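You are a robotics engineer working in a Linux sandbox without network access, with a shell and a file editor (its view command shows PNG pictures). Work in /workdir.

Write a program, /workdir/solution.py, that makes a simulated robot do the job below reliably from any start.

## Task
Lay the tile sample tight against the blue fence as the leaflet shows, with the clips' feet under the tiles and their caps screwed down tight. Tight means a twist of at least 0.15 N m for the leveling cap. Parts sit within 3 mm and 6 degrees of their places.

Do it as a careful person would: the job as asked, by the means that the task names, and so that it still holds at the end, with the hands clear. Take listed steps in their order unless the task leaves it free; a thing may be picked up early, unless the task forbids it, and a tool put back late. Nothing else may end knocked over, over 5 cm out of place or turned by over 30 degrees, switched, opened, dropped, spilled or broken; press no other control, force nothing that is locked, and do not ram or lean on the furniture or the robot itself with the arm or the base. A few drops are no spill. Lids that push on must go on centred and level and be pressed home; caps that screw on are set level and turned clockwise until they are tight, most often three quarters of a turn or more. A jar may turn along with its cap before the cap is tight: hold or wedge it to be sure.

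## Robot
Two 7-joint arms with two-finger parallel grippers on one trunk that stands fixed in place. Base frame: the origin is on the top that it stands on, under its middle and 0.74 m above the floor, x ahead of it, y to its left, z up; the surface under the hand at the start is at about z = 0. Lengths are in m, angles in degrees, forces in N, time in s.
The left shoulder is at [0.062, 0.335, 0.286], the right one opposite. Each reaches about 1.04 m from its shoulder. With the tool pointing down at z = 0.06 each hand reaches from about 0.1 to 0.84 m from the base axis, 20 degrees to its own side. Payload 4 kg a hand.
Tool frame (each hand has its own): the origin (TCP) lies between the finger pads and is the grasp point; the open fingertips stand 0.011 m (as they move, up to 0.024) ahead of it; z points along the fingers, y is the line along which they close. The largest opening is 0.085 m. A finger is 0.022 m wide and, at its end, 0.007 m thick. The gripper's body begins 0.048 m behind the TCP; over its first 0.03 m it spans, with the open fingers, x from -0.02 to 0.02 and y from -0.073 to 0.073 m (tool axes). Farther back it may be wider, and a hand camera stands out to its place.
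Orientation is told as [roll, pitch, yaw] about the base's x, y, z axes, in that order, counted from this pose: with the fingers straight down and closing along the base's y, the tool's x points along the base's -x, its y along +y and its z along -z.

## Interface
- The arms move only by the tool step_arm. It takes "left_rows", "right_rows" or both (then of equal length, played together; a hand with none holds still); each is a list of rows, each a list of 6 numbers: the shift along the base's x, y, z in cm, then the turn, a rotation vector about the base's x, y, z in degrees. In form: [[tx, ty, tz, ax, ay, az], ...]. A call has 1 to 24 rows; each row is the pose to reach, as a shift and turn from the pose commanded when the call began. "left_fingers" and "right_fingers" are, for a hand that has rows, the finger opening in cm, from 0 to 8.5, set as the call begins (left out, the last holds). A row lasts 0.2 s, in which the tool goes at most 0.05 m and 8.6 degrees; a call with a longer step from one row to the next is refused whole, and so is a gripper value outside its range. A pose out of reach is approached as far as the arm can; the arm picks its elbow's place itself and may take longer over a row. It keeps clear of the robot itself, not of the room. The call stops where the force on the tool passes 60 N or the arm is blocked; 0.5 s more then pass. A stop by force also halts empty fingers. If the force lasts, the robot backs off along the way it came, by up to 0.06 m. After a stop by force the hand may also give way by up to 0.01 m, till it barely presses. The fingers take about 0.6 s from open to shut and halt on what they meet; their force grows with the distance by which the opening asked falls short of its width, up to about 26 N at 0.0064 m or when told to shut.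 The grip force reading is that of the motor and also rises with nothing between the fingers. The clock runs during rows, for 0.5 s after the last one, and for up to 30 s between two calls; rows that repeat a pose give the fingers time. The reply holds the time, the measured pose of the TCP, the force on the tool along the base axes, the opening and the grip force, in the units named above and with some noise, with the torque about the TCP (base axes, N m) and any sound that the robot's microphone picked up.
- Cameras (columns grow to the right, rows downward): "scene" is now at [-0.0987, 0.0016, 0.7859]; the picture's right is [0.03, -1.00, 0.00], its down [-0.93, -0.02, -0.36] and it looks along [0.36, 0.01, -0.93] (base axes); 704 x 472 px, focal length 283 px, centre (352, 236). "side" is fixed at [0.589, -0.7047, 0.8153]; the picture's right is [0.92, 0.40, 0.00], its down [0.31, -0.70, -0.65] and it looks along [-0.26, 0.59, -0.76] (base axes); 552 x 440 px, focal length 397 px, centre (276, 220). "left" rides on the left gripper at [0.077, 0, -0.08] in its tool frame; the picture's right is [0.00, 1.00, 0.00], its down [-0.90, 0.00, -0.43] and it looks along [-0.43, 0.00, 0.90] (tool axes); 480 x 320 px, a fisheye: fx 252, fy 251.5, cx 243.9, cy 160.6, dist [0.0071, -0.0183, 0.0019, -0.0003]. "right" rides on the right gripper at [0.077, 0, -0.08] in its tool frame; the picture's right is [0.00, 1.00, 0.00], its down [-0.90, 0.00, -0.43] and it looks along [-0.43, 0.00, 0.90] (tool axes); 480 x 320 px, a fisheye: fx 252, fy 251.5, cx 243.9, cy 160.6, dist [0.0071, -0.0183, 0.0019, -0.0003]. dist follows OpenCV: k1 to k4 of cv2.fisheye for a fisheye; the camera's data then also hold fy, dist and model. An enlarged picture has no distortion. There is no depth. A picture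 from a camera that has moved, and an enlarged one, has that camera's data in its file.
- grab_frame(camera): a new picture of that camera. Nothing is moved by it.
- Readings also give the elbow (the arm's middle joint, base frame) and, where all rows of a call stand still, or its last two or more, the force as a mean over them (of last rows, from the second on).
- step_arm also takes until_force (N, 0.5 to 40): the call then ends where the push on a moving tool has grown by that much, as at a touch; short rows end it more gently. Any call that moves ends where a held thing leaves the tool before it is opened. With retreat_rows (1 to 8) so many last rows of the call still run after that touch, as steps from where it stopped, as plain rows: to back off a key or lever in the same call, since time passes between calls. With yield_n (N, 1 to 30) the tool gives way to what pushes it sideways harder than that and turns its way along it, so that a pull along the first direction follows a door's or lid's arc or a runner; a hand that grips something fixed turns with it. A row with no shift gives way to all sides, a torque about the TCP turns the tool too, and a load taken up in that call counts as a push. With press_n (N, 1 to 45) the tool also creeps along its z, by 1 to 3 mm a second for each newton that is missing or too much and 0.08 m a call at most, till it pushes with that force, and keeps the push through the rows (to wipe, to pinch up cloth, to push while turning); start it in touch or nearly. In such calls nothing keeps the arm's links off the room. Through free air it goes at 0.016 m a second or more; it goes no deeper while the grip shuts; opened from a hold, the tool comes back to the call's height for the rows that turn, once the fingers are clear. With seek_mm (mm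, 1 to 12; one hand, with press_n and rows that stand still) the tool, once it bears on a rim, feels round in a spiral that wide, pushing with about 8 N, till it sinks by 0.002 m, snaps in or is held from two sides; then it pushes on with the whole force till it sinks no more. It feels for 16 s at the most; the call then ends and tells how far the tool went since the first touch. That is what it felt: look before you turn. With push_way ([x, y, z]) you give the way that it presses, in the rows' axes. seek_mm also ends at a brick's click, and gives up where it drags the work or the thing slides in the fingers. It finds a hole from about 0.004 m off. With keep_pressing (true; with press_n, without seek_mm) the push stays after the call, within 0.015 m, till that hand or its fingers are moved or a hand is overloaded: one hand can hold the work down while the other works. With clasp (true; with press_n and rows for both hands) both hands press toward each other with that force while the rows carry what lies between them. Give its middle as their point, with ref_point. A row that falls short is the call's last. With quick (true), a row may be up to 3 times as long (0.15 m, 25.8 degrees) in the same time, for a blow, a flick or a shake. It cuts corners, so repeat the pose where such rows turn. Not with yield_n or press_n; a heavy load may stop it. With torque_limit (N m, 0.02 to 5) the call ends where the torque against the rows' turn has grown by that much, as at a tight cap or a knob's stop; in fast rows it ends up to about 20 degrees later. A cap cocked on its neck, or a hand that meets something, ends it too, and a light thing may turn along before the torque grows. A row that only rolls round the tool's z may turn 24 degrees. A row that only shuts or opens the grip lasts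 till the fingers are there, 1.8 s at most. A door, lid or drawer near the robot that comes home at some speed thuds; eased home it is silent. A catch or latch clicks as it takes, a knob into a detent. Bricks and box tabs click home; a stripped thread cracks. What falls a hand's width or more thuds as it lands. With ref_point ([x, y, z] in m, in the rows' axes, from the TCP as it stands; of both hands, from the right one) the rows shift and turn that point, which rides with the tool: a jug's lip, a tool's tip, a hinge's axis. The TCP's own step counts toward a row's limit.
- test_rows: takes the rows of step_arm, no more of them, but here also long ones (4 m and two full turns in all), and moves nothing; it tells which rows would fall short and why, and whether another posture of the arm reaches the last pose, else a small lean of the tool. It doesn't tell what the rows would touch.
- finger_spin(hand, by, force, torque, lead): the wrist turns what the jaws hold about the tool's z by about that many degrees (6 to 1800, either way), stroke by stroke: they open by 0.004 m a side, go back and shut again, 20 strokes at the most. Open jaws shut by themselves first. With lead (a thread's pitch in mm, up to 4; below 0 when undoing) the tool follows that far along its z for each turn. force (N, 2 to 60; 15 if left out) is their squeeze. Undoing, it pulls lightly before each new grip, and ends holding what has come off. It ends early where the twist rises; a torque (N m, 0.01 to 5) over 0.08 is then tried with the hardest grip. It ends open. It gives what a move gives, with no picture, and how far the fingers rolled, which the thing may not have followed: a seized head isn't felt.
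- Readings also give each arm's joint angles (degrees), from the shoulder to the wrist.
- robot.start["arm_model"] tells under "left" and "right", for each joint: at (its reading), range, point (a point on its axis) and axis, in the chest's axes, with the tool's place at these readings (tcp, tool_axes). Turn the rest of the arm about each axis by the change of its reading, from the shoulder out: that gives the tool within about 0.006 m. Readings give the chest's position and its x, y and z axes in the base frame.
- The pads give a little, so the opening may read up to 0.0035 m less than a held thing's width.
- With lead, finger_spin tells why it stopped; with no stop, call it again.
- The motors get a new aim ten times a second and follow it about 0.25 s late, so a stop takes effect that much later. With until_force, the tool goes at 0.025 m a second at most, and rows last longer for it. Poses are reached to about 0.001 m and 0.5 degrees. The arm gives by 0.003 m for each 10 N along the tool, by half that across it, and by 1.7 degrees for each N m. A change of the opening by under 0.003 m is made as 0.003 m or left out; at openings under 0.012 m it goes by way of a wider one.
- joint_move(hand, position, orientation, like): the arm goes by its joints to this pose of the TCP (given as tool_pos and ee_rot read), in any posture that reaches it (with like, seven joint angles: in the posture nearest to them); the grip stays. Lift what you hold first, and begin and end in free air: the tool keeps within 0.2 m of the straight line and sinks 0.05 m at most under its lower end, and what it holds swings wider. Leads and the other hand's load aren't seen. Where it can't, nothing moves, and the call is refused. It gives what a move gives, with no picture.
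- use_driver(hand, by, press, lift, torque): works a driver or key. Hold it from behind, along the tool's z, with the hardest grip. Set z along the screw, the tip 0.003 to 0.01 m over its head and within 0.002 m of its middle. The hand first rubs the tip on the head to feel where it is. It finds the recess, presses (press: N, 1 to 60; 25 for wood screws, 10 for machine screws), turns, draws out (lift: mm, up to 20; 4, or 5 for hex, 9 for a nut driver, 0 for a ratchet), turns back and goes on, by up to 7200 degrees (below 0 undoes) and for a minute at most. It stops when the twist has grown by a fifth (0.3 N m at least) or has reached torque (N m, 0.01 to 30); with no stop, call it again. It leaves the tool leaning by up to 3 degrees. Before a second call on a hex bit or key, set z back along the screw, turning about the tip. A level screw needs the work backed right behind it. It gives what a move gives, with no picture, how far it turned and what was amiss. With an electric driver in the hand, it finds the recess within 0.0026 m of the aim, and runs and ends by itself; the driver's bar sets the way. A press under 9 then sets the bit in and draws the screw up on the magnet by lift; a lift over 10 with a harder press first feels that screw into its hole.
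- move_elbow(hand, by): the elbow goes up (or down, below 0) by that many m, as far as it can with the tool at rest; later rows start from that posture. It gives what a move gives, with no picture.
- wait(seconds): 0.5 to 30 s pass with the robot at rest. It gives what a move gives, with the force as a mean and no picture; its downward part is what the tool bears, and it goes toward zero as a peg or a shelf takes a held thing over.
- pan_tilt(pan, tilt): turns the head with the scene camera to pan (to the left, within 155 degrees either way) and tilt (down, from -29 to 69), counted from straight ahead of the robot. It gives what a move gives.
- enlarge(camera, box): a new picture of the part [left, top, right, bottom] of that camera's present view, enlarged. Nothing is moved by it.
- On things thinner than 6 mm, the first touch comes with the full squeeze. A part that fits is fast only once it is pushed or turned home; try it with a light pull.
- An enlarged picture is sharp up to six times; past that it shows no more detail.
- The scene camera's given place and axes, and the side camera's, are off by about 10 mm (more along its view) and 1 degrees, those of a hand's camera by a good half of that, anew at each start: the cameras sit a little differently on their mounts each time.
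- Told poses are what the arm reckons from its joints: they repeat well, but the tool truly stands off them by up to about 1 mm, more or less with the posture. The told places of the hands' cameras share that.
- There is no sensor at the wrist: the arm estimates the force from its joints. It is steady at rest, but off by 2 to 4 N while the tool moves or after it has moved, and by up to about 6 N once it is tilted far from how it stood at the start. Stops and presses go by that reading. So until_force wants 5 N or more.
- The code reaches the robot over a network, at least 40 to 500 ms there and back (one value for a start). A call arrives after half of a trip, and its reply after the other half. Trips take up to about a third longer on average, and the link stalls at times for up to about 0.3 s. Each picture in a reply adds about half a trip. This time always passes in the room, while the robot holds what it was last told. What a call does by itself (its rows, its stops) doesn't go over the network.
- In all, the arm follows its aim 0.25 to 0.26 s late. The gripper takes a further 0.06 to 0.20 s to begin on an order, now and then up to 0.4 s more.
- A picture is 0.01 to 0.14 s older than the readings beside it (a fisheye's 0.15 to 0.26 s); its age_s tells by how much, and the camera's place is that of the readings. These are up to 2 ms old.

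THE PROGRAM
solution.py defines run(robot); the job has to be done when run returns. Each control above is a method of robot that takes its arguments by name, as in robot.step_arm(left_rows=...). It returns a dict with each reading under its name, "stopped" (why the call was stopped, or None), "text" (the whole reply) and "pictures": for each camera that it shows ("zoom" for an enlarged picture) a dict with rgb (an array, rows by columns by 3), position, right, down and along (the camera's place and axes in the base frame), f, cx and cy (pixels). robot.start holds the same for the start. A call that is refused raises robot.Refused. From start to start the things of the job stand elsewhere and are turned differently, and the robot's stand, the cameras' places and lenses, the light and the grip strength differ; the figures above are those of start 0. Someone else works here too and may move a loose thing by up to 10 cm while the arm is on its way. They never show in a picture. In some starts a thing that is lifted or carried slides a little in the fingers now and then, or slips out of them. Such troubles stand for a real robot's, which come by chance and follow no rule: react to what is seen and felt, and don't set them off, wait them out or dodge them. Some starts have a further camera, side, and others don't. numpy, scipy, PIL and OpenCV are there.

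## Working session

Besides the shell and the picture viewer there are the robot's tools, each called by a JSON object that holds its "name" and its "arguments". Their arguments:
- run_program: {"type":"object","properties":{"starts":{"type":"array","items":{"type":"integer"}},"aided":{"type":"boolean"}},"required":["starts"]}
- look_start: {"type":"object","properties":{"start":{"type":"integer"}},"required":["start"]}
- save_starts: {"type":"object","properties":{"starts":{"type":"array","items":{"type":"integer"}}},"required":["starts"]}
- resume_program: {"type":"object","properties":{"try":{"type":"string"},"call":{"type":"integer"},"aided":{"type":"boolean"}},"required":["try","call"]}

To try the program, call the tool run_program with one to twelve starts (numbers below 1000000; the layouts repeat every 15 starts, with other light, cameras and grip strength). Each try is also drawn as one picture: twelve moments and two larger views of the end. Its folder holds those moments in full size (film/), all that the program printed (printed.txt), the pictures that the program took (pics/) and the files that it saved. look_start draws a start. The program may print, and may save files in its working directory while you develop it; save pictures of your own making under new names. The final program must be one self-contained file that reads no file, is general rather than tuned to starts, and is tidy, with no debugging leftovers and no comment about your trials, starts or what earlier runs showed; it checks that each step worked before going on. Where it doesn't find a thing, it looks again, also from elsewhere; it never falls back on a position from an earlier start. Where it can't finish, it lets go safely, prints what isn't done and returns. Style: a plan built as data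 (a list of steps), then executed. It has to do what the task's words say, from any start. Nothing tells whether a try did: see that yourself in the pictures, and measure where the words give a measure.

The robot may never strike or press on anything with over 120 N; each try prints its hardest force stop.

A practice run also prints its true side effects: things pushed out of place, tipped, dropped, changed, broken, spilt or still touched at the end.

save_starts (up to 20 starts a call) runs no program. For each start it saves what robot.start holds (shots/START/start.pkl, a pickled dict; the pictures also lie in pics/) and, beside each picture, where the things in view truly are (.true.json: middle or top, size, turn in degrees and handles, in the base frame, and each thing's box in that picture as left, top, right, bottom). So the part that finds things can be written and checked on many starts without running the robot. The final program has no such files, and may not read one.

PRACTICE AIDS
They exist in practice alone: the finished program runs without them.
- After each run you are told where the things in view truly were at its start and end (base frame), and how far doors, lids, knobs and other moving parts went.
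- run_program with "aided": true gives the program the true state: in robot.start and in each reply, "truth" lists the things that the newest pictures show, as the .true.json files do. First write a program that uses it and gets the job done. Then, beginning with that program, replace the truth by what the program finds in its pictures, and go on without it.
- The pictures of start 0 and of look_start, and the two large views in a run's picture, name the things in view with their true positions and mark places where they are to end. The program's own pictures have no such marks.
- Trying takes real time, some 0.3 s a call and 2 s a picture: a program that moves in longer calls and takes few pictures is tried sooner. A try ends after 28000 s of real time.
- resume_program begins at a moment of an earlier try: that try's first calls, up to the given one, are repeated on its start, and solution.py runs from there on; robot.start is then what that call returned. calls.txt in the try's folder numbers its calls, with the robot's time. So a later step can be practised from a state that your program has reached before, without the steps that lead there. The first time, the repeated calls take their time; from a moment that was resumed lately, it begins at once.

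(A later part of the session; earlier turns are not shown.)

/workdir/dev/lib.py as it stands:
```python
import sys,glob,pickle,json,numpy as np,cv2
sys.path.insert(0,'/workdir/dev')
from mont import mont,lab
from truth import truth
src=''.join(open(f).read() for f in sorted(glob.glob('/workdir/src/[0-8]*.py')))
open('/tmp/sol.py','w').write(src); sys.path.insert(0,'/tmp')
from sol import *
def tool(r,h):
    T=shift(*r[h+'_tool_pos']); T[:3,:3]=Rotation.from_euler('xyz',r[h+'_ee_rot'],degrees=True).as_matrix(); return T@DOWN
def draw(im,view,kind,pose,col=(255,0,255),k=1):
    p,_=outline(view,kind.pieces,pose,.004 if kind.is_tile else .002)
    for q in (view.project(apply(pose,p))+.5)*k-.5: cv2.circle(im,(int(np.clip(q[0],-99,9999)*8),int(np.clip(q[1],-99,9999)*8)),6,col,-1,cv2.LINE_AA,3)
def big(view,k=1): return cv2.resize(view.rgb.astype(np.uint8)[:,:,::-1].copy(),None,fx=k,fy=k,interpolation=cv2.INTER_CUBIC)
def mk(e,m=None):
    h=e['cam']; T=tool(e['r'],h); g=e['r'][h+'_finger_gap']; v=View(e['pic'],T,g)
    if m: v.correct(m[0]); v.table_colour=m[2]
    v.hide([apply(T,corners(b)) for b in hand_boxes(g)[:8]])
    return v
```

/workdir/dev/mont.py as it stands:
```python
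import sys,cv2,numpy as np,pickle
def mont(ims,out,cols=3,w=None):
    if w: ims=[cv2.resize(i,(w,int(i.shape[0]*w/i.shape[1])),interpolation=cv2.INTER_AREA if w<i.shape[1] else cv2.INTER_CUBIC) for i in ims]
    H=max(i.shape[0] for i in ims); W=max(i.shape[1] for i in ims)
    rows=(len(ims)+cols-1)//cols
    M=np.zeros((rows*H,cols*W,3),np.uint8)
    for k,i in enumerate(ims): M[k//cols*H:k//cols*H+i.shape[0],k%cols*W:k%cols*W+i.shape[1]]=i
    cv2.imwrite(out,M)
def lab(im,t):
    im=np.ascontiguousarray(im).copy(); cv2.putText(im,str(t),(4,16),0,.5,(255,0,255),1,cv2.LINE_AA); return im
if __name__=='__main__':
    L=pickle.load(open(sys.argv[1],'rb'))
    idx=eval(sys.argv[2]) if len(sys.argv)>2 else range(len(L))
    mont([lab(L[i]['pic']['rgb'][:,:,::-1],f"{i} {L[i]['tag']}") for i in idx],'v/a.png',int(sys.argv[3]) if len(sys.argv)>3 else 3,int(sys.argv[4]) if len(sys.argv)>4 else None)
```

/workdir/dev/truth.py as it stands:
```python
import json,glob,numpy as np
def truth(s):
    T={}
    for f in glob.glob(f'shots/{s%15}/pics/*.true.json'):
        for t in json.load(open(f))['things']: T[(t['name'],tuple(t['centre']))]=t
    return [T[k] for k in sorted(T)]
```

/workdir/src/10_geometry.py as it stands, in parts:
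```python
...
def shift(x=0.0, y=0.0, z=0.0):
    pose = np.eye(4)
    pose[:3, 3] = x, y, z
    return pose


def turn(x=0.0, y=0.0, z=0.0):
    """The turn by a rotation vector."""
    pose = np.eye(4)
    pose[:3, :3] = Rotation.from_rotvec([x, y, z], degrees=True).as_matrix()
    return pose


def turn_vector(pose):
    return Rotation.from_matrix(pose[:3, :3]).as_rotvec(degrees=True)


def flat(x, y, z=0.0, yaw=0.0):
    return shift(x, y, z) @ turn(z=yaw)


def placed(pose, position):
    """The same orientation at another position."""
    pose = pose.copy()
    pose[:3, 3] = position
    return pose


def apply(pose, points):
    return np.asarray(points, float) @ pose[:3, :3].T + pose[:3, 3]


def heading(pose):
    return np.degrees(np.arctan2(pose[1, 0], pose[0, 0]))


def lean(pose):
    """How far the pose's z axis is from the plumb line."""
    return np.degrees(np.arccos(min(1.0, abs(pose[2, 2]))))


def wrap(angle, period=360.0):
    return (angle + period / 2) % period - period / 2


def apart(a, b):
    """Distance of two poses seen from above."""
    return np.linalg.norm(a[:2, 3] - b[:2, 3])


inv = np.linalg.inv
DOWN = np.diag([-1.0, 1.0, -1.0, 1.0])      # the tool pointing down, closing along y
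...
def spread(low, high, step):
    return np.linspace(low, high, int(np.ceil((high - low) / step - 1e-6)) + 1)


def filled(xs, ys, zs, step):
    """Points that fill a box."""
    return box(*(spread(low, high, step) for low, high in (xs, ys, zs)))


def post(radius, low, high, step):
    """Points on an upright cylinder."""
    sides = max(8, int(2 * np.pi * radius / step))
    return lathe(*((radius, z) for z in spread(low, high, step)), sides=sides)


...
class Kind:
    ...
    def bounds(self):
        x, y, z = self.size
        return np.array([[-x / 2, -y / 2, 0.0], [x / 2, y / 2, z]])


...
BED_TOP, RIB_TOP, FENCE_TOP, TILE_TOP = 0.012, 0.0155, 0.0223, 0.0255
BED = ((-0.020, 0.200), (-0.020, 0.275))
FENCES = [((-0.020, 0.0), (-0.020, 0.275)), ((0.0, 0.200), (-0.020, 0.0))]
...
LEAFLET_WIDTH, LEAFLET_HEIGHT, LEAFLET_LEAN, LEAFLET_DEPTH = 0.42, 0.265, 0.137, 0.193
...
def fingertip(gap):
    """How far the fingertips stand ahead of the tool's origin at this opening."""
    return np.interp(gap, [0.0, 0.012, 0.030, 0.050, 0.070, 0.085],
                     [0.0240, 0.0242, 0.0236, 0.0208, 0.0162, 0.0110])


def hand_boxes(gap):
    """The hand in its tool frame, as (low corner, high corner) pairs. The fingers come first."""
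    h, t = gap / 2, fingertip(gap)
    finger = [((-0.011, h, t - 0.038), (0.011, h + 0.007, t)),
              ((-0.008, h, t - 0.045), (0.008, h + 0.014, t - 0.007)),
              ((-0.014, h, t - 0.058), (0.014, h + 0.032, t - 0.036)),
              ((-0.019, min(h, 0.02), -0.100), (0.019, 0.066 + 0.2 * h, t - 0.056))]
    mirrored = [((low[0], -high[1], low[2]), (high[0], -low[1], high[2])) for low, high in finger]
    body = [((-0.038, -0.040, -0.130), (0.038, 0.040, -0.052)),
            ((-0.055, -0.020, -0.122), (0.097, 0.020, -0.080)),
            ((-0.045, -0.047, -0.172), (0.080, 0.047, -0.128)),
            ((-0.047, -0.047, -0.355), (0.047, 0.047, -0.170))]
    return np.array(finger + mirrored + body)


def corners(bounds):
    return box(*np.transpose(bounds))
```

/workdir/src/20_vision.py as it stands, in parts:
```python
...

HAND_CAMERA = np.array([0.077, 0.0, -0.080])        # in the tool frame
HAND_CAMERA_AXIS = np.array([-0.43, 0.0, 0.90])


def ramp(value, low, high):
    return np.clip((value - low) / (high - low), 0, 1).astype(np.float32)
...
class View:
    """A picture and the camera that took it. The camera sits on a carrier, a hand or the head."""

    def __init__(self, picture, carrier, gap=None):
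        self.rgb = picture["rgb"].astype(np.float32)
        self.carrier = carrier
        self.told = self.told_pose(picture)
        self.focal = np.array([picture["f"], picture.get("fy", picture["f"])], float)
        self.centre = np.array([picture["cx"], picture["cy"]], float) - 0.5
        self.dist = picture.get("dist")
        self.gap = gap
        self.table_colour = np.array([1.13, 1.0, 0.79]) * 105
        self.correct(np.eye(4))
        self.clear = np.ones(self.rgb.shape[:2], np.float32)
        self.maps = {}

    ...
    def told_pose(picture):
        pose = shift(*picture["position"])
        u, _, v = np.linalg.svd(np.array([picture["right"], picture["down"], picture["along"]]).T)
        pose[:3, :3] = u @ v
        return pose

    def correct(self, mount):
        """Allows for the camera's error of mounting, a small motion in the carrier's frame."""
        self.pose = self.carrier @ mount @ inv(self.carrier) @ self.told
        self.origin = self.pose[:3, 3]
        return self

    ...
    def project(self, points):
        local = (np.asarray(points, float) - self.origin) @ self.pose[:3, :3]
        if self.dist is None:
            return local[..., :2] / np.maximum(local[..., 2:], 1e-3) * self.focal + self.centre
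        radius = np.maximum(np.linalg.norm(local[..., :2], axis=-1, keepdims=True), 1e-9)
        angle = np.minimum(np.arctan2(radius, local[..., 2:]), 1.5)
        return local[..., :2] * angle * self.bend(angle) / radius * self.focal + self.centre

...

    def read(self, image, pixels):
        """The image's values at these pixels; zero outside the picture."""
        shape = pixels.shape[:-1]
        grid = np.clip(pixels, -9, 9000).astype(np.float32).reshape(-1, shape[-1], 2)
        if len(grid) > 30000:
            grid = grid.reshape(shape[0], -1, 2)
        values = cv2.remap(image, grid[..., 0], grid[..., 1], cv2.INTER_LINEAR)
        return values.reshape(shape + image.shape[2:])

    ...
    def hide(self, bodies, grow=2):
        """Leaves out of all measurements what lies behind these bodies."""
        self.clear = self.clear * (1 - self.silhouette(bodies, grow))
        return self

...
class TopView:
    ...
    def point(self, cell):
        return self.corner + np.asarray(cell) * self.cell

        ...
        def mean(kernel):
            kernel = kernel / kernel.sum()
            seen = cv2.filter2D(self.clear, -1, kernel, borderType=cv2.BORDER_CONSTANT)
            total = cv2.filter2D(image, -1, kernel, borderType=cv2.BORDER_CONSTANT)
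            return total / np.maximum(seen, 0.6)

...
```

View /workdir/v/a.png

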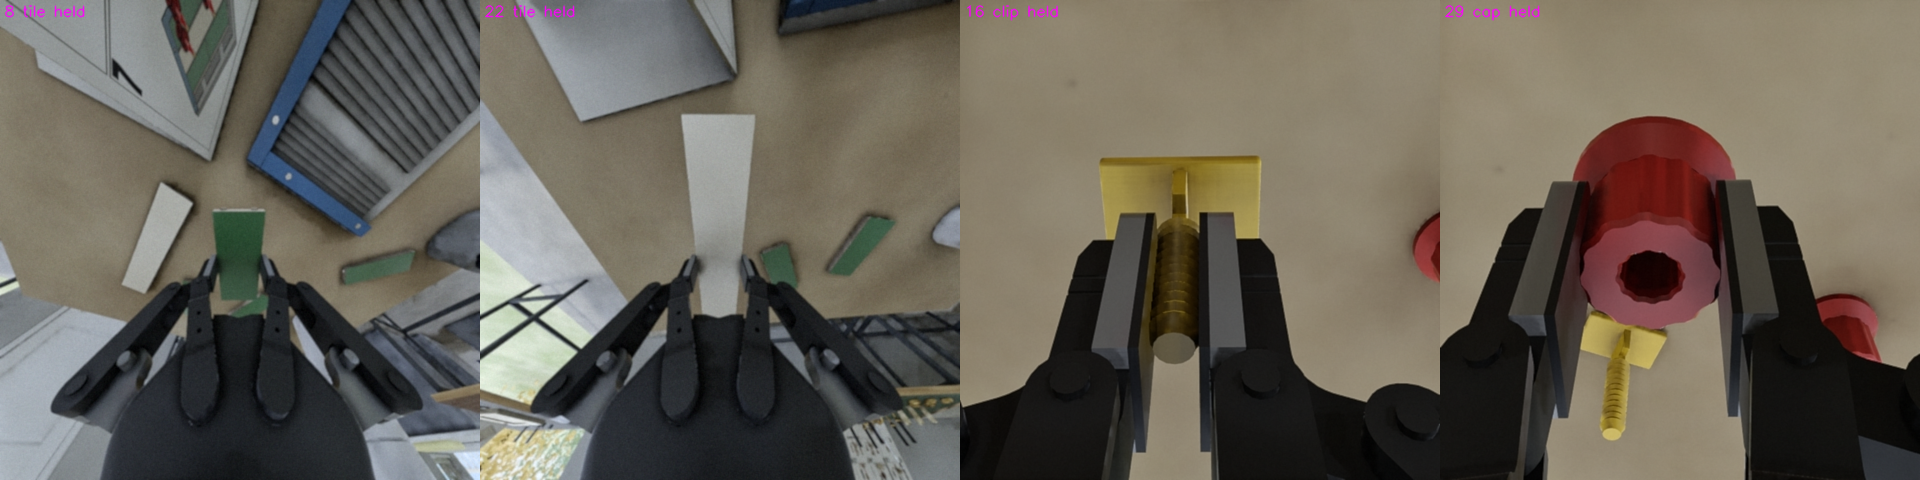

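```bash
cd /workdir; python3 - <<'E'
s=open('src/10_geometry.py').read()
a=s.index('def hand_boxes'); b=s.index('def corners')
s=s[:a]+'''def hand_boxes(gap):
    """The hand in its tool frame, as (low corner, high corner) pairs.

    The fingers and the palm, which the hand's camera sees, come first."""
    h, t = gap / 2, fingertip(gap)
    finger = [((-0.011, h, t - 0.038), (0.011, h + 0.007, t)),
              ((-0.008, h, t - 0.033), (0.008, h + 0.014, t - 0.007)),
              ((-0.014, h, t - 0.045), (0.014, h + 0.024, t - 0.032)),
              ((-0.019, h, t - 0.058), (0.019, h + 0.032, t - 0.044)),
              ((-0.019, min(h, 0.02), -0.100), (0.019, 0.066 + 0.2 * h, t - 0.060))]
    mirrored = [((low[0], -high[1], low[2]), (high[0], -low[1], high[2])) for low, high in finger]
    body = [((-0.020, -0.040, -0.080), (0.020, 0.040, -0.049)),
            ((-0.038, -0.040, -0.130), (0.038, 0.040, -0.070)),
            ((-0.055, -0.020, -0.122), (0.097, 0.020, -0.080)),
            ((-0.045, -0.047, -0.172), (0.080, 0.047, -0.128))]
    return np.array(finger + mirrored + body)


BOXES_IN_SIGHT = 11


'''+s[b:]
open('src/10_geometry.py','w').write(s)
E
sed -i 's/hand_boxes(g)\[:8\]/hand_boxes(g)[:BOXES_IN_SIGHT]/' dev/lib.py
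cat > src/30_room.py <<'E'

# ------------------------------------------------------------------------- reach and obstacles

SIDES = {"left": 1, "right": -1}
UPPER_ARM, FOREARM, HAND = 0.4208, 0.3143, 0.3095
ARM_RADIUS = 0.047
CRUISE = 0.072          # a hand and its load travel no lower than this


def shoulder(side):
    return np.array([0.06, 0.33 * SIDES[side], 0.286])


def parking_pose(side):
    x, y, _ = shoulder(side) + apply(turn(z=40 * SIDES[side]), [0.36, 0, 0])
    return flat(x, y, 0.34, -50 * SIDES[side]) @ DOWN


class Posture:
    """How an arm reaches each of several tool poses, with its elbow straight up."""

    def __init__(self, side, poses):
        poses = np.reshape(poses, (-1, 4, 4))
        self.wrists = poses[:, :3, 3] - HAND * poses[:, :3, 2]
        x, y, z = (self.wrists - shoulder(side)).T
        span = np.sqrt(x * x + y * y + z * z)

        def corner(a, b, opposite):
            return np.arccos(np.clip((a * a + b * b - opposite ** 2) / (2 * a * b), -1, 1))

        swing = np.arctan2(y, x)
        pitch = np.arctan2(np.hypot(x, y), z) - corner(UPPER_ARM, span, FOREARM)
        bend = np.pi - corner(UPPER_ARM, FOREARM, span)
        upper = Rotation.from_euler("ZY", np.c_[swing, pitch])
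        self.elbows = shoulder(side) + upper.apply([0, 0, UPPER_ARM])
        forearm = Rotation.from_euler("ZY", np.c_[swing, pitch + bend]).as_matrix()
        w = forearm.transpose(0, 2, 1) @ poses[:, :3, :3] * [-1, -1, 1]
        twist, nod = np.arctan2(w[:, 1, 2], w[:, 0, 2]), np.arccos(np.clip(w[:, 2, 2], -1, 1))
        roll = np.arctan2(w[:, 2, 1], -w[:, 2, 0])
        s = SIDES[side]
        self.joints = np.degrees(np.c_[-s * swing, pitch, 0 * pitch, bend, s * twist, nod, s * roll])
        swing, _, _, bend, twist, nod, roll = abs(self.joints).T
        self.possible = ((swing < 165) & (bend > 14) & (bend < 143.5) & (twist < 125)
                         & (nod > 5) & (nod < 110) & (roll < 168))
        near_limits = [(bend - 133) / 10, (38 - bend) / 15, (roll - 135) / 20, (20 - nod) / 15,
                       (twist - 80) / 40]
        self.strain = np.where(self.possible, (np.maximum(near_limits, 0) ** 2).sum(0), np.inf)


def line(a, b, step=0.02):
    return np.linspace(a, b, int(np.linalg.norm(np.subtract(b, a)) / step) + 2)


def robot_bodies(side):
    """What of the robot itself is in this arm's way, as (points, distance to keep) pairs."""
    other = "left" if side == "right" else "right"
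    parked = Posture(other, parking_pose(other))
    joints = [shoulder(other), parked.elbows[0], parked.wrists[0]]
    columns = [line(shoulder(s) * [1, 1, 0], shoulder(s) + [0, 0, 0.02], 0.015) for s in SIDES]
    return [(post(0.052, 0.0, 0.06, 0.012), 0.010),
            (filled((-0.115, 0.08), (-0.03, 0.03), (0.095, 0.115), 0.015), 0.012),
            (line([0, 0, 0.06], [0, 0, 0.10]), 0.045),
            (line([0, 0, 0.11], [-0.16, 0, 0.74]), 0.034),
            (np.vstack(columns), 0.060),
            (np.vstack([line(a, b) for a, b in zip(joints, joints[1:])]), 0.08),
            (line(parked.wrists[0], parking_pose(other)[:3, 3] + [0, 0, 0.06]), 0.12)]


def leaflet_cloud():
    up = spread(0, 1, 0.065)
    faces = [np.c_[foot + (-LEAFLET_LEAN - foot) * up, 0 * up, LEAFLET_HEIGHT * up]
             for foot in (0.0, -0.07, -0.13, -LEAFLET_DEPTH)]
    return np.vstack([np.vstack(faces) + [0, y, 0] for y in spread(-0.21, 0.21, 0.02)])


def within(polygon, points):
    """How far each point lies inside a convex polygon; negative outside."""
    sides = np.roll(polygon, -1, 0) - polygon
    inward = sides[:, ::-1] * [-1, 1] / np.maximum(np.linalg.norm(sides, axis=1, keepdims=True), 1e-9)
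    return ((np.asarray(points)[..., None, :2] - polygon) * inward).sum(-1).min(-1)


def box_distance(points, boxes):
    outside = np.maximum(np.maximum(boxes[:, 0] - points[:, None], points[:, None] - boxes[:, 1]), 0)
    return np.sqrt((outside ** 2).sum(-1).min(1))


@dataclass
class Load:
    """A part in a hand."""
    kind: Kind
    grip: np.ndarray        # the tool's pose in the part's frame


def extremes(gap, load=None):
    """The corners of the hand and of what it holds, in the tool frame."""
    points = [corners(b) for b in hand_boxes(gap)]
    if load:
        points.append(apply(inv(load.grip), corners(load.kind.bounds)))
    return np.vstack(points)


def raised(pose, height, gap, load=None):
    """The pose straight above or below at which the hand's lowest point is at this height."""
    return shift(z=height - apply(pose, extremes(gap, load))[:, 2].min()) @ pose


class Obstacles:
    """All that one arm has to keep clear of."""

    def __init__(self, side, board, leaflet, table, clouds):
        self.side, self.board, self.table = side, board, table
        tall = robot_bodies(side) + [(apply(leaflet, leaflet_cloud()), 0.018)]
        fences = np.vstack([filled(*f, (FENCE_TOP, FENCE_TOP), 0.007) for f in FENCES])
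        groups = tall + [(cloud, 0.0025) for cloud in [apply(board, fences), *clouds]]
        self.points = np.vstack([points for points, _ in groups])
        self.margins = np.concatenate([np.full(len(points), margin) for points, margin in groups])
        self.tree = cKDTree(self.points)
        self.tall = np.arange(len(self.points)) < sum(len(points) for points, _ in tall)
        own_column = np.linalg.norm(self.points[:, :2] - shoulder(side)[:2], axis=1) < 0.001
        self.tall &= ~own_column

    def over_ground(self, points):
        """Whether the points are above the bed and the table, and high up where the table ends."""
        x, y, _ = apply(inv(self.board), points).T
        over_bed = (abs(x - np.mean(BED[0])) < np.ptp(BED[0]) / 2 + 0.005) \
            & (abs(y - np.mean(BED[1])) < np.ptp(BED[1]) / 2 + 0.005)
        ground = np.where(within(self.table, points) < -0.09, 0.28, RIB_TOP * over_bed)
        return (points[:, 2] > ground + 0.0005).all()

    def room(self, poses, gap, load=None, wanted=0.0):
        """The least spare distance of the arm to any obstacle; the search ends below `wanted`."""
        boxes, outermost = hand_boxes(gap), extremes(gap)
        posture = Posture(self.side, poses)
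        least = 0.05
        for pose, wrist, elbow in zip(np.reshape(poses, (-1, 4, 4)), posture.wrists, posture.elbows):
            if not self.over_ground(np.vstack([apply(pose, outermost), wrist - [0, 0, ARM_RADIUS]])):
                return -1.0
            near = self.tree.query_ball_point(apply(pose, [0, 0, -0.06]), 0.24)
            local = apply(inv(pose), self.points[near])
            spare = [box_distance(local, boxes) - self.margins[near]]
            if load:
                spare.append(box_distance(apply(load.grip, local), load.kind.bounds[None]) - self.margins[near])
            for a, b in ((apply(pose, [0, 0, -0.19]), wrist), (wrist, elbow)):
                offsets = self.points[self.tall] - a
                along = np.clip(offsets @ (b - a) / ((b - a) @ (b - a)), 0, 1)
                distance = np.linalg.norm(offsets - along[:, None] * (b - a), axis=1)
                spare.append(distance - self.margins[self.tall] - ARM_RADIUS)
            least = min(least, np.concatenate(spare).min())
            if least < wanted:
                break
        return least

    def can_descend(self, pose, gap):
        """Whether the hand can come straight down to this pose."""
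        path = straight(pose, raised(pose, CRUISE + 0.012, gap), 0.012)
        return Posture(self.side, path).possible.all() and self.room([pose] + path, gap) >= 0


# ---------------------------------------------------------------------------------------- paths

def straight(start, goal, step=0.04, angle=7.5):
    """Evenly spaced poses after `start`, up to `goal`."""
    way, about = goal[:3, 3] - start[:3, 3], turn_vector(goal @ inv(start))
    n = int(max(1, np.ceil(np.linalg.norm(way) / step), np.ceil(np.linalg.norm(about) / angle)))
    return [placed(turn(*about * i / n) @ start, start[:3, 3] + way * i / n) for i in range(1, n + 1)]


def polar(side, pose):
    """A tool pose as seen from the shoulder: the wrist's bearing and distance, the tool's height,
    its lean (two numbers) and its roll."""
    x, y, _ = apply(pose, [0, 0, -HAND]) - shoulder(side)
    bearing = np.degrees(np.arctan2(y, x))
    local = turn(z=-bearing) @ pose @ DOWN
    axis = np.cross([0, 0, 1], local[:3, 2])
    tip = axis / max(np.linalg.norm(axis), 1e-9) * lean(local)
    return np.array([bearing, np.hypot(x, y), pose[2, 3], tip[0], tip[1], heading(turn(*-tip) @ local)])


def sweep(side, start, goal, turns, bulge, height, outermost):
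    """A path round the shoulder that keeps the hand's outermost points above `height`."""
    a, b = polar(side, start), polar(side, goal)
    b[5] = a[5] + wrap(b[5] - a[5]) + 360 * turns
    share = np.linspace(0, 1, 240)
    bearing, radius, z, tip_x, tip_y, roll = (a + share[:, None] * (b - a)).T
    radius = np.maximum(radius + bulge * np.sin(np.pi * share), min(a[1], b[1], 0.255))
    swing = Rotation.from_rotvec(np.outer(bearing, [0, 0, 1]), degrees=True)
    rotations = (swing * Rotation.from_rotvec(np.c_[tip_x, tip_y, 0 * z], degrees=True)
                 * Rotation.from_rotvec(np.outer(roll, [0, 0, 1]), degrees=True))
    poses = np.tile(np.eye(4), (len(z), 1, 1))
    poses[:, :3, :3] = rotations.as_matrix() @ DOWN[:3, :3]
    poses[:, :3, 3] = shoulder(side) + swing.apply(np.outer(radius, [1, 0, 0])) + HAND * poses[:, :3, 2]
    poses[:, 2, 3] = np.maximum(z, height - (poses[:, 2, :3] @ outermost.T).min(1))
    effort = np.maximum(np.linalg.norm(np.diff(poses[:, :3, 3], axis=0), axis=1) / 0.04,
                        np.degrees((rotations[1:] * rotations[:-1].inv()).magnitude()) / 7.0)
    done = np.r_[0, np.cumsum(effort + 1e-9)]
    rows = np.searchsorted(done, np.linspace(0, done[-1], int(done[-1]) + 2)[1:-1])
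    return [poses[0], *poses[rows], poses[-1]]


def routes(obstacles, start, goal, gap, load):
    """Yields free paths from one pose to another, the plainest first: up, across and down."""
    side, outermost = obstacles.side, extremes(gap, load)
    ends = [max(pose, raised(pose, CRUISE, gap, load), key=lambda p: p[2, 3]) for pose in (start, goal)]
    wanted = min(0.010, obstacles.room(ends, gap, load, -1.0) - 0.002)
    detours = itertools.product((CRUISE, 0.14, 0.21, 0.30), (0, -0.07, 0.07, -0.15, 0.15, -0.28), (0, 1, -1))
    for height, bulge, turns in sorted(detours, key=lambda d: d[0] + 0.6 * abs(d[1]) + 0.02 * abs(d[2])):
        across = sweep(side, start, goal, turns, bulge, height, outermost)
        up, down = (straight(a, b) * int(abs(a - b)[2, 3] > 0.002)
                    for a, b in ((start, across[0]), (across[-1], goal)))
        posture = Posture(side, across)
        if (posture.possible[2:-1].all() and abs(np.diff(posture.joints[:, 6])).max() < 60
                and obstacles.room(across + [p for p in up + down if p[2, 3] > max(e[2, 3] for e in ends)],
                                   gap, load, wanted) >= wanted):
            yield up + up[-1:] + across[1:] + across[-1:] * bool(down) + down

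E
cat > src/40_arm.py <<'E'

# ----------------------------------------------------------------------------------------- arms

class Setback(Exception):
    """Something went otherwise than planned; the step can be tried again."""


class Dropped(Setback):
    """The part is no longer in the hand."""


class Arm:
    """One arm with its hand and camera."""

    def __init__(self, robot, side):
        self.robot, self.side = robot, side
        self.note(robot.start)
        self.aim = self.pose                    # the pose last commanded
        self.lens = robot.start["pictures"][side]
        self.camera = inv(self.pose) @ View.told_pose(self.lens)
        self.mount = np.eye(4)                  # the camera's error of mounting
        self.table_colour = None
        self.board = None                       # the board's pose as this arm reckons it
        self.load = None
        self.parked = False

    def note(self, reply):
        pose = shift(*reply[self.side + "_tool_pos"])
        pose[:3, :3] = Rotation.from_euler("xyz", reply[self.side + "_ee_rot"], degrees=True).as_matrix()
        self.pose = pose @ DOWN
        self.gap = reply[self.side + "_finger_gap"]
        self.twist = reply[self.side + "_torque"][2]
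        self.joints = np.array(reply[self.side + "_joint angles"])
        self.elbow = np.array(reply[self.side + "_elbow"])

    def rows(self, poses, base):
        rows, last = [], np.zeros(3)
        for pose in poses:
            about = turn_vector(pose @ inv(base))
            other_way = about * (1 - 360 / max(np.linalg.norm(about), 1e-9))
            last = min(about, other_way, key=lambda v: np.linalg.norm(v - last))
            rows.append(np.r_[100 * (pose - base)[:3, 3], last].round(4).tolist())
        return {self.side + "_rows": rows}

    def play(self, poses, base, gap=None, **options):
        """Goes through the poses, taking `base` for the present one. True if a limit in the options ends it."""
        if gap is not None:
            options[self.side + "_fingers"] = round(100 * gap, 2)
        self.parked = False
        for first in range(0, len(poses), 24):
            reply = self.robot.step_arm(**self.rows(poses[first:first + 24], base), **options)
            self.note(reply)
            base = self.aim = poses[first:first + 24][-1]
            stopped = reply["stopped"] or ""
            if stopped or "press_n" in options:
                self.aim = self.pose
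            if self.load and ("left the tool" in stopped or self.gap < self.load.kind.width - 0.006):
                raise Dropped(f"the {self.load.kind.name} slipped out of the fingers")
            if "asked" in stopped:
                return True
            if stopped:
                raise Setback(f"the {self.side} arm {stopped}")
        return False

    def follow(self, path, gap=None):
        """Moves through free air and comes to rest."""
        self.play(path + path[-1:], self.pose, gap)
        miss = inv(path[-1]) @ self.pose
        if np.linalg.norm(miss[:3, 3]) > 0.004 or np.linalg.norm(turn_vector(miss)) > 2.5:
            self.aim = self.pose
            raise Setback(f"the {self.side} arm fell short of its pose")

    def glide(self, goal, gap=None, step=0.03):
        self.follow(straight(self.pose, goal, step), gap)

    def settle(self, goal, within=0.0003):
        """Moves to a pose close by and takes out what error is left."""
        self.glide(goal, step=0.015)
        for _ in range(3):
            if apart(self.pose, goal) < within:
                break
            self.glide(goal)

    def bear(self, way, step=0.002, **options):
        """Shifts the tool from its commanded pose, as it must while it touches something."""
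        return self.play(straight(self.aim, shift(*way) @ self.aim, step), self.aim, **options)

    def lower(self, depth, force=6.0):
        """Goes down by `depth` or till it meets something. Returns how far it stopped short."""
        bottom = self.pose[2, 3] - depth
        for _ in range(4):
            before = self.pose[2, 3]
            if not self.bear([0, 0, bottom - before], 0.004, until_force=force):
                break
            if before - self.pose[2, 3] < 0.0015 or self.pose[2, 3] - bottom < 0.0025:
                break
            self.bear([0, 0, 0.0008])       # the force reading wanders, so a touch has to repeat
        return self.pose[2, 3] - bottom

    def roll(self, angle, step=22.0, sink=0.0, **options):
        """Turns the tool about the plumb line through it."""
        n = int(np.ceil(abs(angle) / step))
        poses = [placed(turn(z=angle * i / n) @ self.aim, self.aim[:3, 3] - [0, 0, sink * i / n])
                 for i in range(1, n + 1)]
        return self.play(poses, self.aim, **options)

    def fingers(self, gap):
        self.play([self.aim], self.aim, gap)

    def release(self, gap):
        self.load = None
        self.fingers(gap)

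    def rise(self, height=CRUISE):
        goal = raised(self.pose, height, self.gap, self.load)
        if goal[2, 3] > self.pose[2, 3] + 0.001:
            self.glide(goal, step=0.02)

    def can_follow(self, path):
        picked = np.unique(np.linspace(0, len(path) - 1, 24).round().astype(int))
        reply = self.robot.test_rows(**self.rows([path[i] for i in picked], self.pose))
        return "every row is in reach" in reply["text"]

    def mend_posture(self):
        """Brings the elbow back up if it has wandered aside."""
        if Posture(self.side, self.pose).elbows[0, 2] - self.elbow[2] > 0.02:
            self.note(self.robot.move_elbow(hand=self.side, by=0.2))
            self.aim = self.pose

    def is_twisted(self):
        """Whether the joints hold the tool in another way than the paths are planned for."""
        return abs(self.joints[2]) > 95 or abs(self.joints[4]) > 150 or self.joints[5] < -15 or self.joints[1] < -20

    def unwind(self, pose):
        """Goes to a pose high up, with the joints as the paths are planned for."""
        angles = Rotation.from_matrix((pose @ DOWN)[:3, :3]).as_euler("xyz", degrees=True)
        self.note(self.robot.joint_move(hand=self.side, position=pose[:3, 3].tolist(), orientation=angles.tolist(),
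                                        like=Posture(self.side, pose).joints[0].tolist()))
        self.aim = self.pose

    def picture(self, around=None, half=None):
        """A picture of the hand's camera: plain, or enlarged to `half` pixels round a point."""
        if half is None:
            picture = self.robot.grab_frame(camera=self.side)["pictures"][self.side]
        else:
            plain = View(self.lens, self.pose, self.pose @ self.camera).correct(self.mount)
            picture = self.robot.enlarge(camera=self.side, box=plain.frame(around, half))["pictures"]["zoom"]
        view = View(picture, View.told_pose(picture) @ inv(self.camera)).correct(self.mount)
        if self.table_colour is not None:
            view.table_colour = self.table_colour
        return view.hide([apply(view.carrier, corners(b)) for b in hand_boxes(self.gap)[:BOXES_IN_SIGHT]])

E
python3 - <<'E'
s=open('/workdir/src/20_vision.py').read()
s=s.replace('''    def __init__(self, picture, carrier, gap=None):''','''    def __init__(self, picture, carrier, told=None):''').replace("self.told = self.told_pose(picture)","self.told = self.told_pose(picture) if told is None else told").replace("        self.gap = gap\n","")
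s=s.replace('''    def read(self, image''','''    def frame(self, point, half):
        """A box inside the picture that reaches `half` pixels round a point, if it can."""
        size = np.array(self.rgb.shape[1::-1])
        half = np.minimum(half, size / 2)
        middle = np.clip(self.project(point), half, size - half)
        return np.r_[middle - half, middle + half].round().astype(int).tolist()

    def read(self, image''')
s=s.replace('''HAND_CAMERA = np.array([0.077, 0.0, -0.080])        # in the tool frame
HAND_CAMERA_AXIS = np.array([-0.43, 0.0, 0.90])


''','')
open('/workdir/src/20_vision.py','w').write(s)
E
sed -i "s/v=View(e\['pic'\],T,g)/v=View(e['pic'],T)/" dev/lib.py
cat > dev/t.py <<'E'
from lib import *
for s in (1,6,10,13):
    d=pickle.load(open(f'shots/{s}/start.pkl','rb'))
    P=Posture('right',tool(d,'right')); print(P.joints.round(),d['right_joint angles'],P.elbows.round(3),d['right_elbow'])
P=Posture('left',tool(d,'left')); print(P.joints.round(),d['left_joint angles'])
print(Posture('right',shift(.2201,-.1707,.1503)@turn(z=140)@turn(y=-45.2)@DOWN).joints.round(),'[-8.1, 29.7, -14.9, 127.0, -27.6, 60.7, -25.3]')
for h in SIDES: print(Posture(h,parking_pose(h)).joints.round())
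E
python3 dev/t.py
```

```text
[[ 47.  22.   0.  83.   0.  75. 133.]] [46.5, 22.2, -0.4, 82.7, 0.2, 75.0, 133.1] [[ 0.169 -0.214  0.676]] [0.1732, -0.218, 0.675]
[[ 48.  23.   0.  81.   0.  76. 132.]] [47.8, 23.4, 0.0, 80.9, 0.0, 75.6, 132.2] [[ 0.172 -0.206  0.672]] [0.1759, -0.2099, 0.6721]
[[ 49.  25.   0.  79.  -0.  76. 130.]] [49.4, 25.2, 0.1, 78.7, -0.1, 76.3, 130.6] [[ 0.176 -0.194  0.667]] [0.181, -0.1978, 0.667]
[[ 52.  27.   0.  66.  -0.  88. 128.]] [51.6, 26.5, -0.2, 65.8, 0.0, 87.6, 128.4] [[ 0.176 -0.182  0.662]] [0.181, -0.186, 0.662]
[[ -21.   11.    0.   97.   -0.   72. -159.]] [18.0, 14.2, 50.1, 98.1, -11.4, 73.0, -145.4]
[[  3.  29.   0. 127. -33.  64. -18.]] [-8.1, 29.7, -14.9, 127.0, -27.6, 60.7, -25.3]
[[-40.   7.   0.  93.  -0.  80. -90.]]
[[-40.   7.   0.  93.  -0.  80. -90.]]
```

```bash
cd /workdir && ls && wc -l src/* && cat src/10_geometry.py
```

```text
dev
pics
runs
shots
solution.py
src
start0
v
  212 src/10_geometry.py
  406 src/20_vision.py
  216 src/30_room.py
  152 src/40_arm.py
  986 total
"""Lays the tile sample of the leaflet against the blue fence and screws the leveling caps tight.

Lengths are in metres, angles in degrees, and poses are 4 x 4 matrices in the robot's base frame.
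The board's own frame has its origin on the table under the fence's inner corner, x pointing out
from the back fence and y along it. A part's frame has its origin in the middle of its underside.
"""
import itertools
from dataclasses import dataclass, field

import cv2
import numpy as np
from scipy.optimize import least_squares
from scipy.spatial import cKDTree
from scipy.spatial.transform import Rotation


class Trouble(Exception):
    """A step can't be done."""


# ---------------------------------------------------------------------------------------- poses

def shift(x=0.0, y=0.0, z=0.0):
    pose = np.eye(4)
    pose[:3, 3] = x, y, z
    return pose


def turn(x=0.0, y=0.0, z=0.0):
    """The turn by a rotation vector."""
    pose = np.eye(4)
    pose[:3, :3] = Rotation.from_rotvec([x, y, z], degrees=True).as_matrix()
    return pose


def turn_vector(pose):
    return Rotation.from_matrix(pose[:3, :3]).as_rotvec(degrees=True)


def flat(x, y, z=0.0, yaw=0.0):
    return shift(x, y, z) @ turn(z=yaw)


def placed(pose, position):
    """The same orientation at another position."""
    pose = pose.copy()
    pose[:3, 3] = position
    return pose


def apply(pose, points):
    return np.asarray(points, float) @ pose[:3, :3].T + pose[:3, 3]


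def heading(pose):
    return np.degrees(np.arctan2(pose[1, 0], pose[0, 0]))


def lean(pose):
    """How far the pose's z axis is from the plumb line."""
    return np.degrees(np.arccos(min(1.0, abs(pose[2, 2]))))


def wrap(angle, period=360.0):
    return (angle + period / 2) % period - period / 2


def apart(a, b):
    """Distance of two poses seen from above."""
    return np.linalg.norm(a[:2, 3] - b[:2, 3])


inv = np.linalg.inv
DOWN = np.diag([-1.0, 1.0, -1.0, 1.0])      # the tool pointing down, closing along y


# --------------------------------------------------------------------------------------- shapes

def box(xs, ys, zs):
    return np.array(list(itertools.product(xs, ys, zs)), float)


def lathe(*rings, sides=24):
    """The corners of a round body, from (radius, height) pairs."""
    a = np.arange(sides) * 2 * np.pi / sides
    return np.vstack([np.c_[r * np.cos(a), r * np.sin(a), np.full(sides, z)] for r, z in rings])


def spread(low, high, step):
    return np.linspace(low, high, int(np.ceil((high - low) / step - 1e-6)) + 1)


def filled(xs, ys, zs, step):
    """Points that fill a box."""
    return box(*(spread(low, high, step) for low, high in (xs, ys, zs)))


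def post(radius, low, high, step):
    """Points on an upright cylinder."""
    sides = max(8, int(2 * np.pi * radius / step))
    return lathe(*((radius, z) for z in spread(low, high, step)), sides=sides)


@dataclass(eq=False)
class Kind:
    """What the parts of one kind have in common."""
    name: str
    colour: str
    size: tuple             # extent along its x, y and z
    pieces: list            # convex bodies whose outline shows in its colour
    cloud: np.ndarray       # points on it, to keep the hand clear of it
    width: float            # what the fingers read when they hold it
    opening: float          # how far the fingers open to take it
    grip_height: float      # where the middle of the pads should lie
    collar: float           # the fingertips stay above this height
    period: float           # the turn about z after which it looks the same

    @property
    def is_tile(self):
        return self.name.endswith("tile")

    @property
    def middle(self):
        return np.array([0.0, 0.0, self.size[2] / 2])

    @property
    def bounds(self):
        x, y, z = self.size
        return np.array([[-x / 2, -y / 2, 0.0], [x / 2, y / 2, z]])


def tile_kind(colour, length, glazed):
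    xs, ys = (-0.025, 0.025), (-length / 2, length / 2)
    glaze = box((-0.0249, 0.0249), (-glazed / 2, glazed / 2), [0.010])
    return Kind(colour + " tile", colour, (0.05, length, 0.010), [glaze],
                filled(xs, ys, (0.002, 0.010), 0.009), 0.0496, 0.068, 0.005, 0.0015, 180)


GREEN = tile_kind("green", 0.125, 0.122)        # spacer lugs stand out at its ends
CREAM = tile_kind("cream", 0.250, 0.2496)
CLIP = Kind("clip", "yellow", (0.036, 0.022, 0.046),
            [box((-0.018, 0.018), (-0.0111, 0.0111), (0.0, 0.0023)),
             box((-0.001, 0.001), (-0.009, 0.009), (0.002, 0.014)),
             lathe((0.005, 0.014), (0.005, 0.043), (0.0035, 0.046))],
            np.vstack([filled((-0.018, 0.018), (-0.011, 0.011), (0.002, 0.002), 0.008),
                       post(0.005, 0.008, 0.046, 0.007)]),
            0.0097, 0.034, 0.036, 0.016, 180)
CAP = Kind("cap", "red", (0.036, 0.036, 0.028),
           [lathe((0.018, 0.0), (0.018, 0.0035), (0.013, 0.008)),
            lathe((0.0129, 0.007), (0.0129, 0.028))],
           np.vstack([post(0.018, 0.004, 0.004, 0.007), post(0.0135, 0.007, 0.028, 0.007)]),
           0.0263, 0.048, 0.022, 0.009, 15)


@dataclass(eq=False)
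class Part:
    kind: Kind
    pose: np.ndarray

    @property
    def middle(self):
        return apply(self.pose, self.kind.middle)

    @property
    def cloud(self):
        return apply(self.pose, self.kind.cloud)


# The board, in its own frame.
BED_TOP, RIB_TOP, FENCE_TOP, TILE_TOP = 0.012, 0.0155, 0.0223, 0.0255
BED = ((-0.020, 0.200), (-0.020, 0.275))
FENCES = [((-0.020, 0.0), (-0.020, 0.275)), ((0.0, 0.200), (-0.020, 0.0))]
SCREWS = np.array([[-0.010, 0.245, FENCE_TOP], [-0.010, 0.025, FENCE_TOP],
                   [0.0375, -0.010, FENCE_TOP], [0.1775, -0.010, FENCE_TOP]])
BOARD_MIDDLE = np.array([0.090, 0.1275, RIB_TOP])

# The leaflet, in a frame under the middle of its lower edge, with x pointing out from its face.
LEAFLET_WIDTH, LEAFLET_HEIGHT, LEAFLET_LEAN, LEAFLET_DEPTH = 0.42, 0.265, 0.137, 0.193
LEAFLET_HULL = np.vstack([box((0.0, -LEAFLET_DEPTH), (-0.21, 0.21), [0.0]),
                          box([-LEAFLET_LEAN], (-0.21, 0.21), [LEAFLET_HEIGHT])])


def fingertip(gap):
    """How far the fingertips stand ahead of the tool's origin at this opening."""
    return np.interp(gap, [0.0, 0.012, 0.030, 0.050, 0.070, 0.085],
                     [0.0240, 0.0242, 0.0236, 0.0208, 0.0162, 0.0110])


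def hand_boxes(gap):
    """The hand in its tool frame, as (low corner, high corner) pairs.

    The fingers and the palm, which the hand's camera sees, come first."""
    h, t = gap / 2, fingertip(gap)
    finger = [((-0.011, h, t - 0.038), (0.011, h + 0.007, t)),
              ((-0.008, h, t - 0.033), (0.008, h + 0.014, t - 0.007)),
              ((-0.014, h, t - 0.045), (0.014, h + 0.024, t - 0.032)),
              ((-0.019, h, t - 0.058), (0.019, h + 0.032, t - 0.044)),
              ((-0.019, min(h, 0.02), -0.100), (0.019, 0.066 + 0.2 * h, t - 0.060))]
    mirrored = [((low[0], -high[1], low[2]), (high[0], -low[1], high[2])) for low, high in finger]
    body = [((-0.020, -0.040, -0.080), (0.020, 0.040, -0.049)),
            ((-0.038, -0.040, -0.130), (0.038, 0.040, -0.070)),
            ((-0.055, -0.020, -0.122), (0.097, 0.020, -0.080)),
            ((-0.045, -0.047, -0.172), (0.080, 0.047, -0.128))]
    return np.array(finger + mirrored + body)


BOXES_IN_SIGHT = 11


def corners(bounds):
    return box(*np.transpose(bounds))
```

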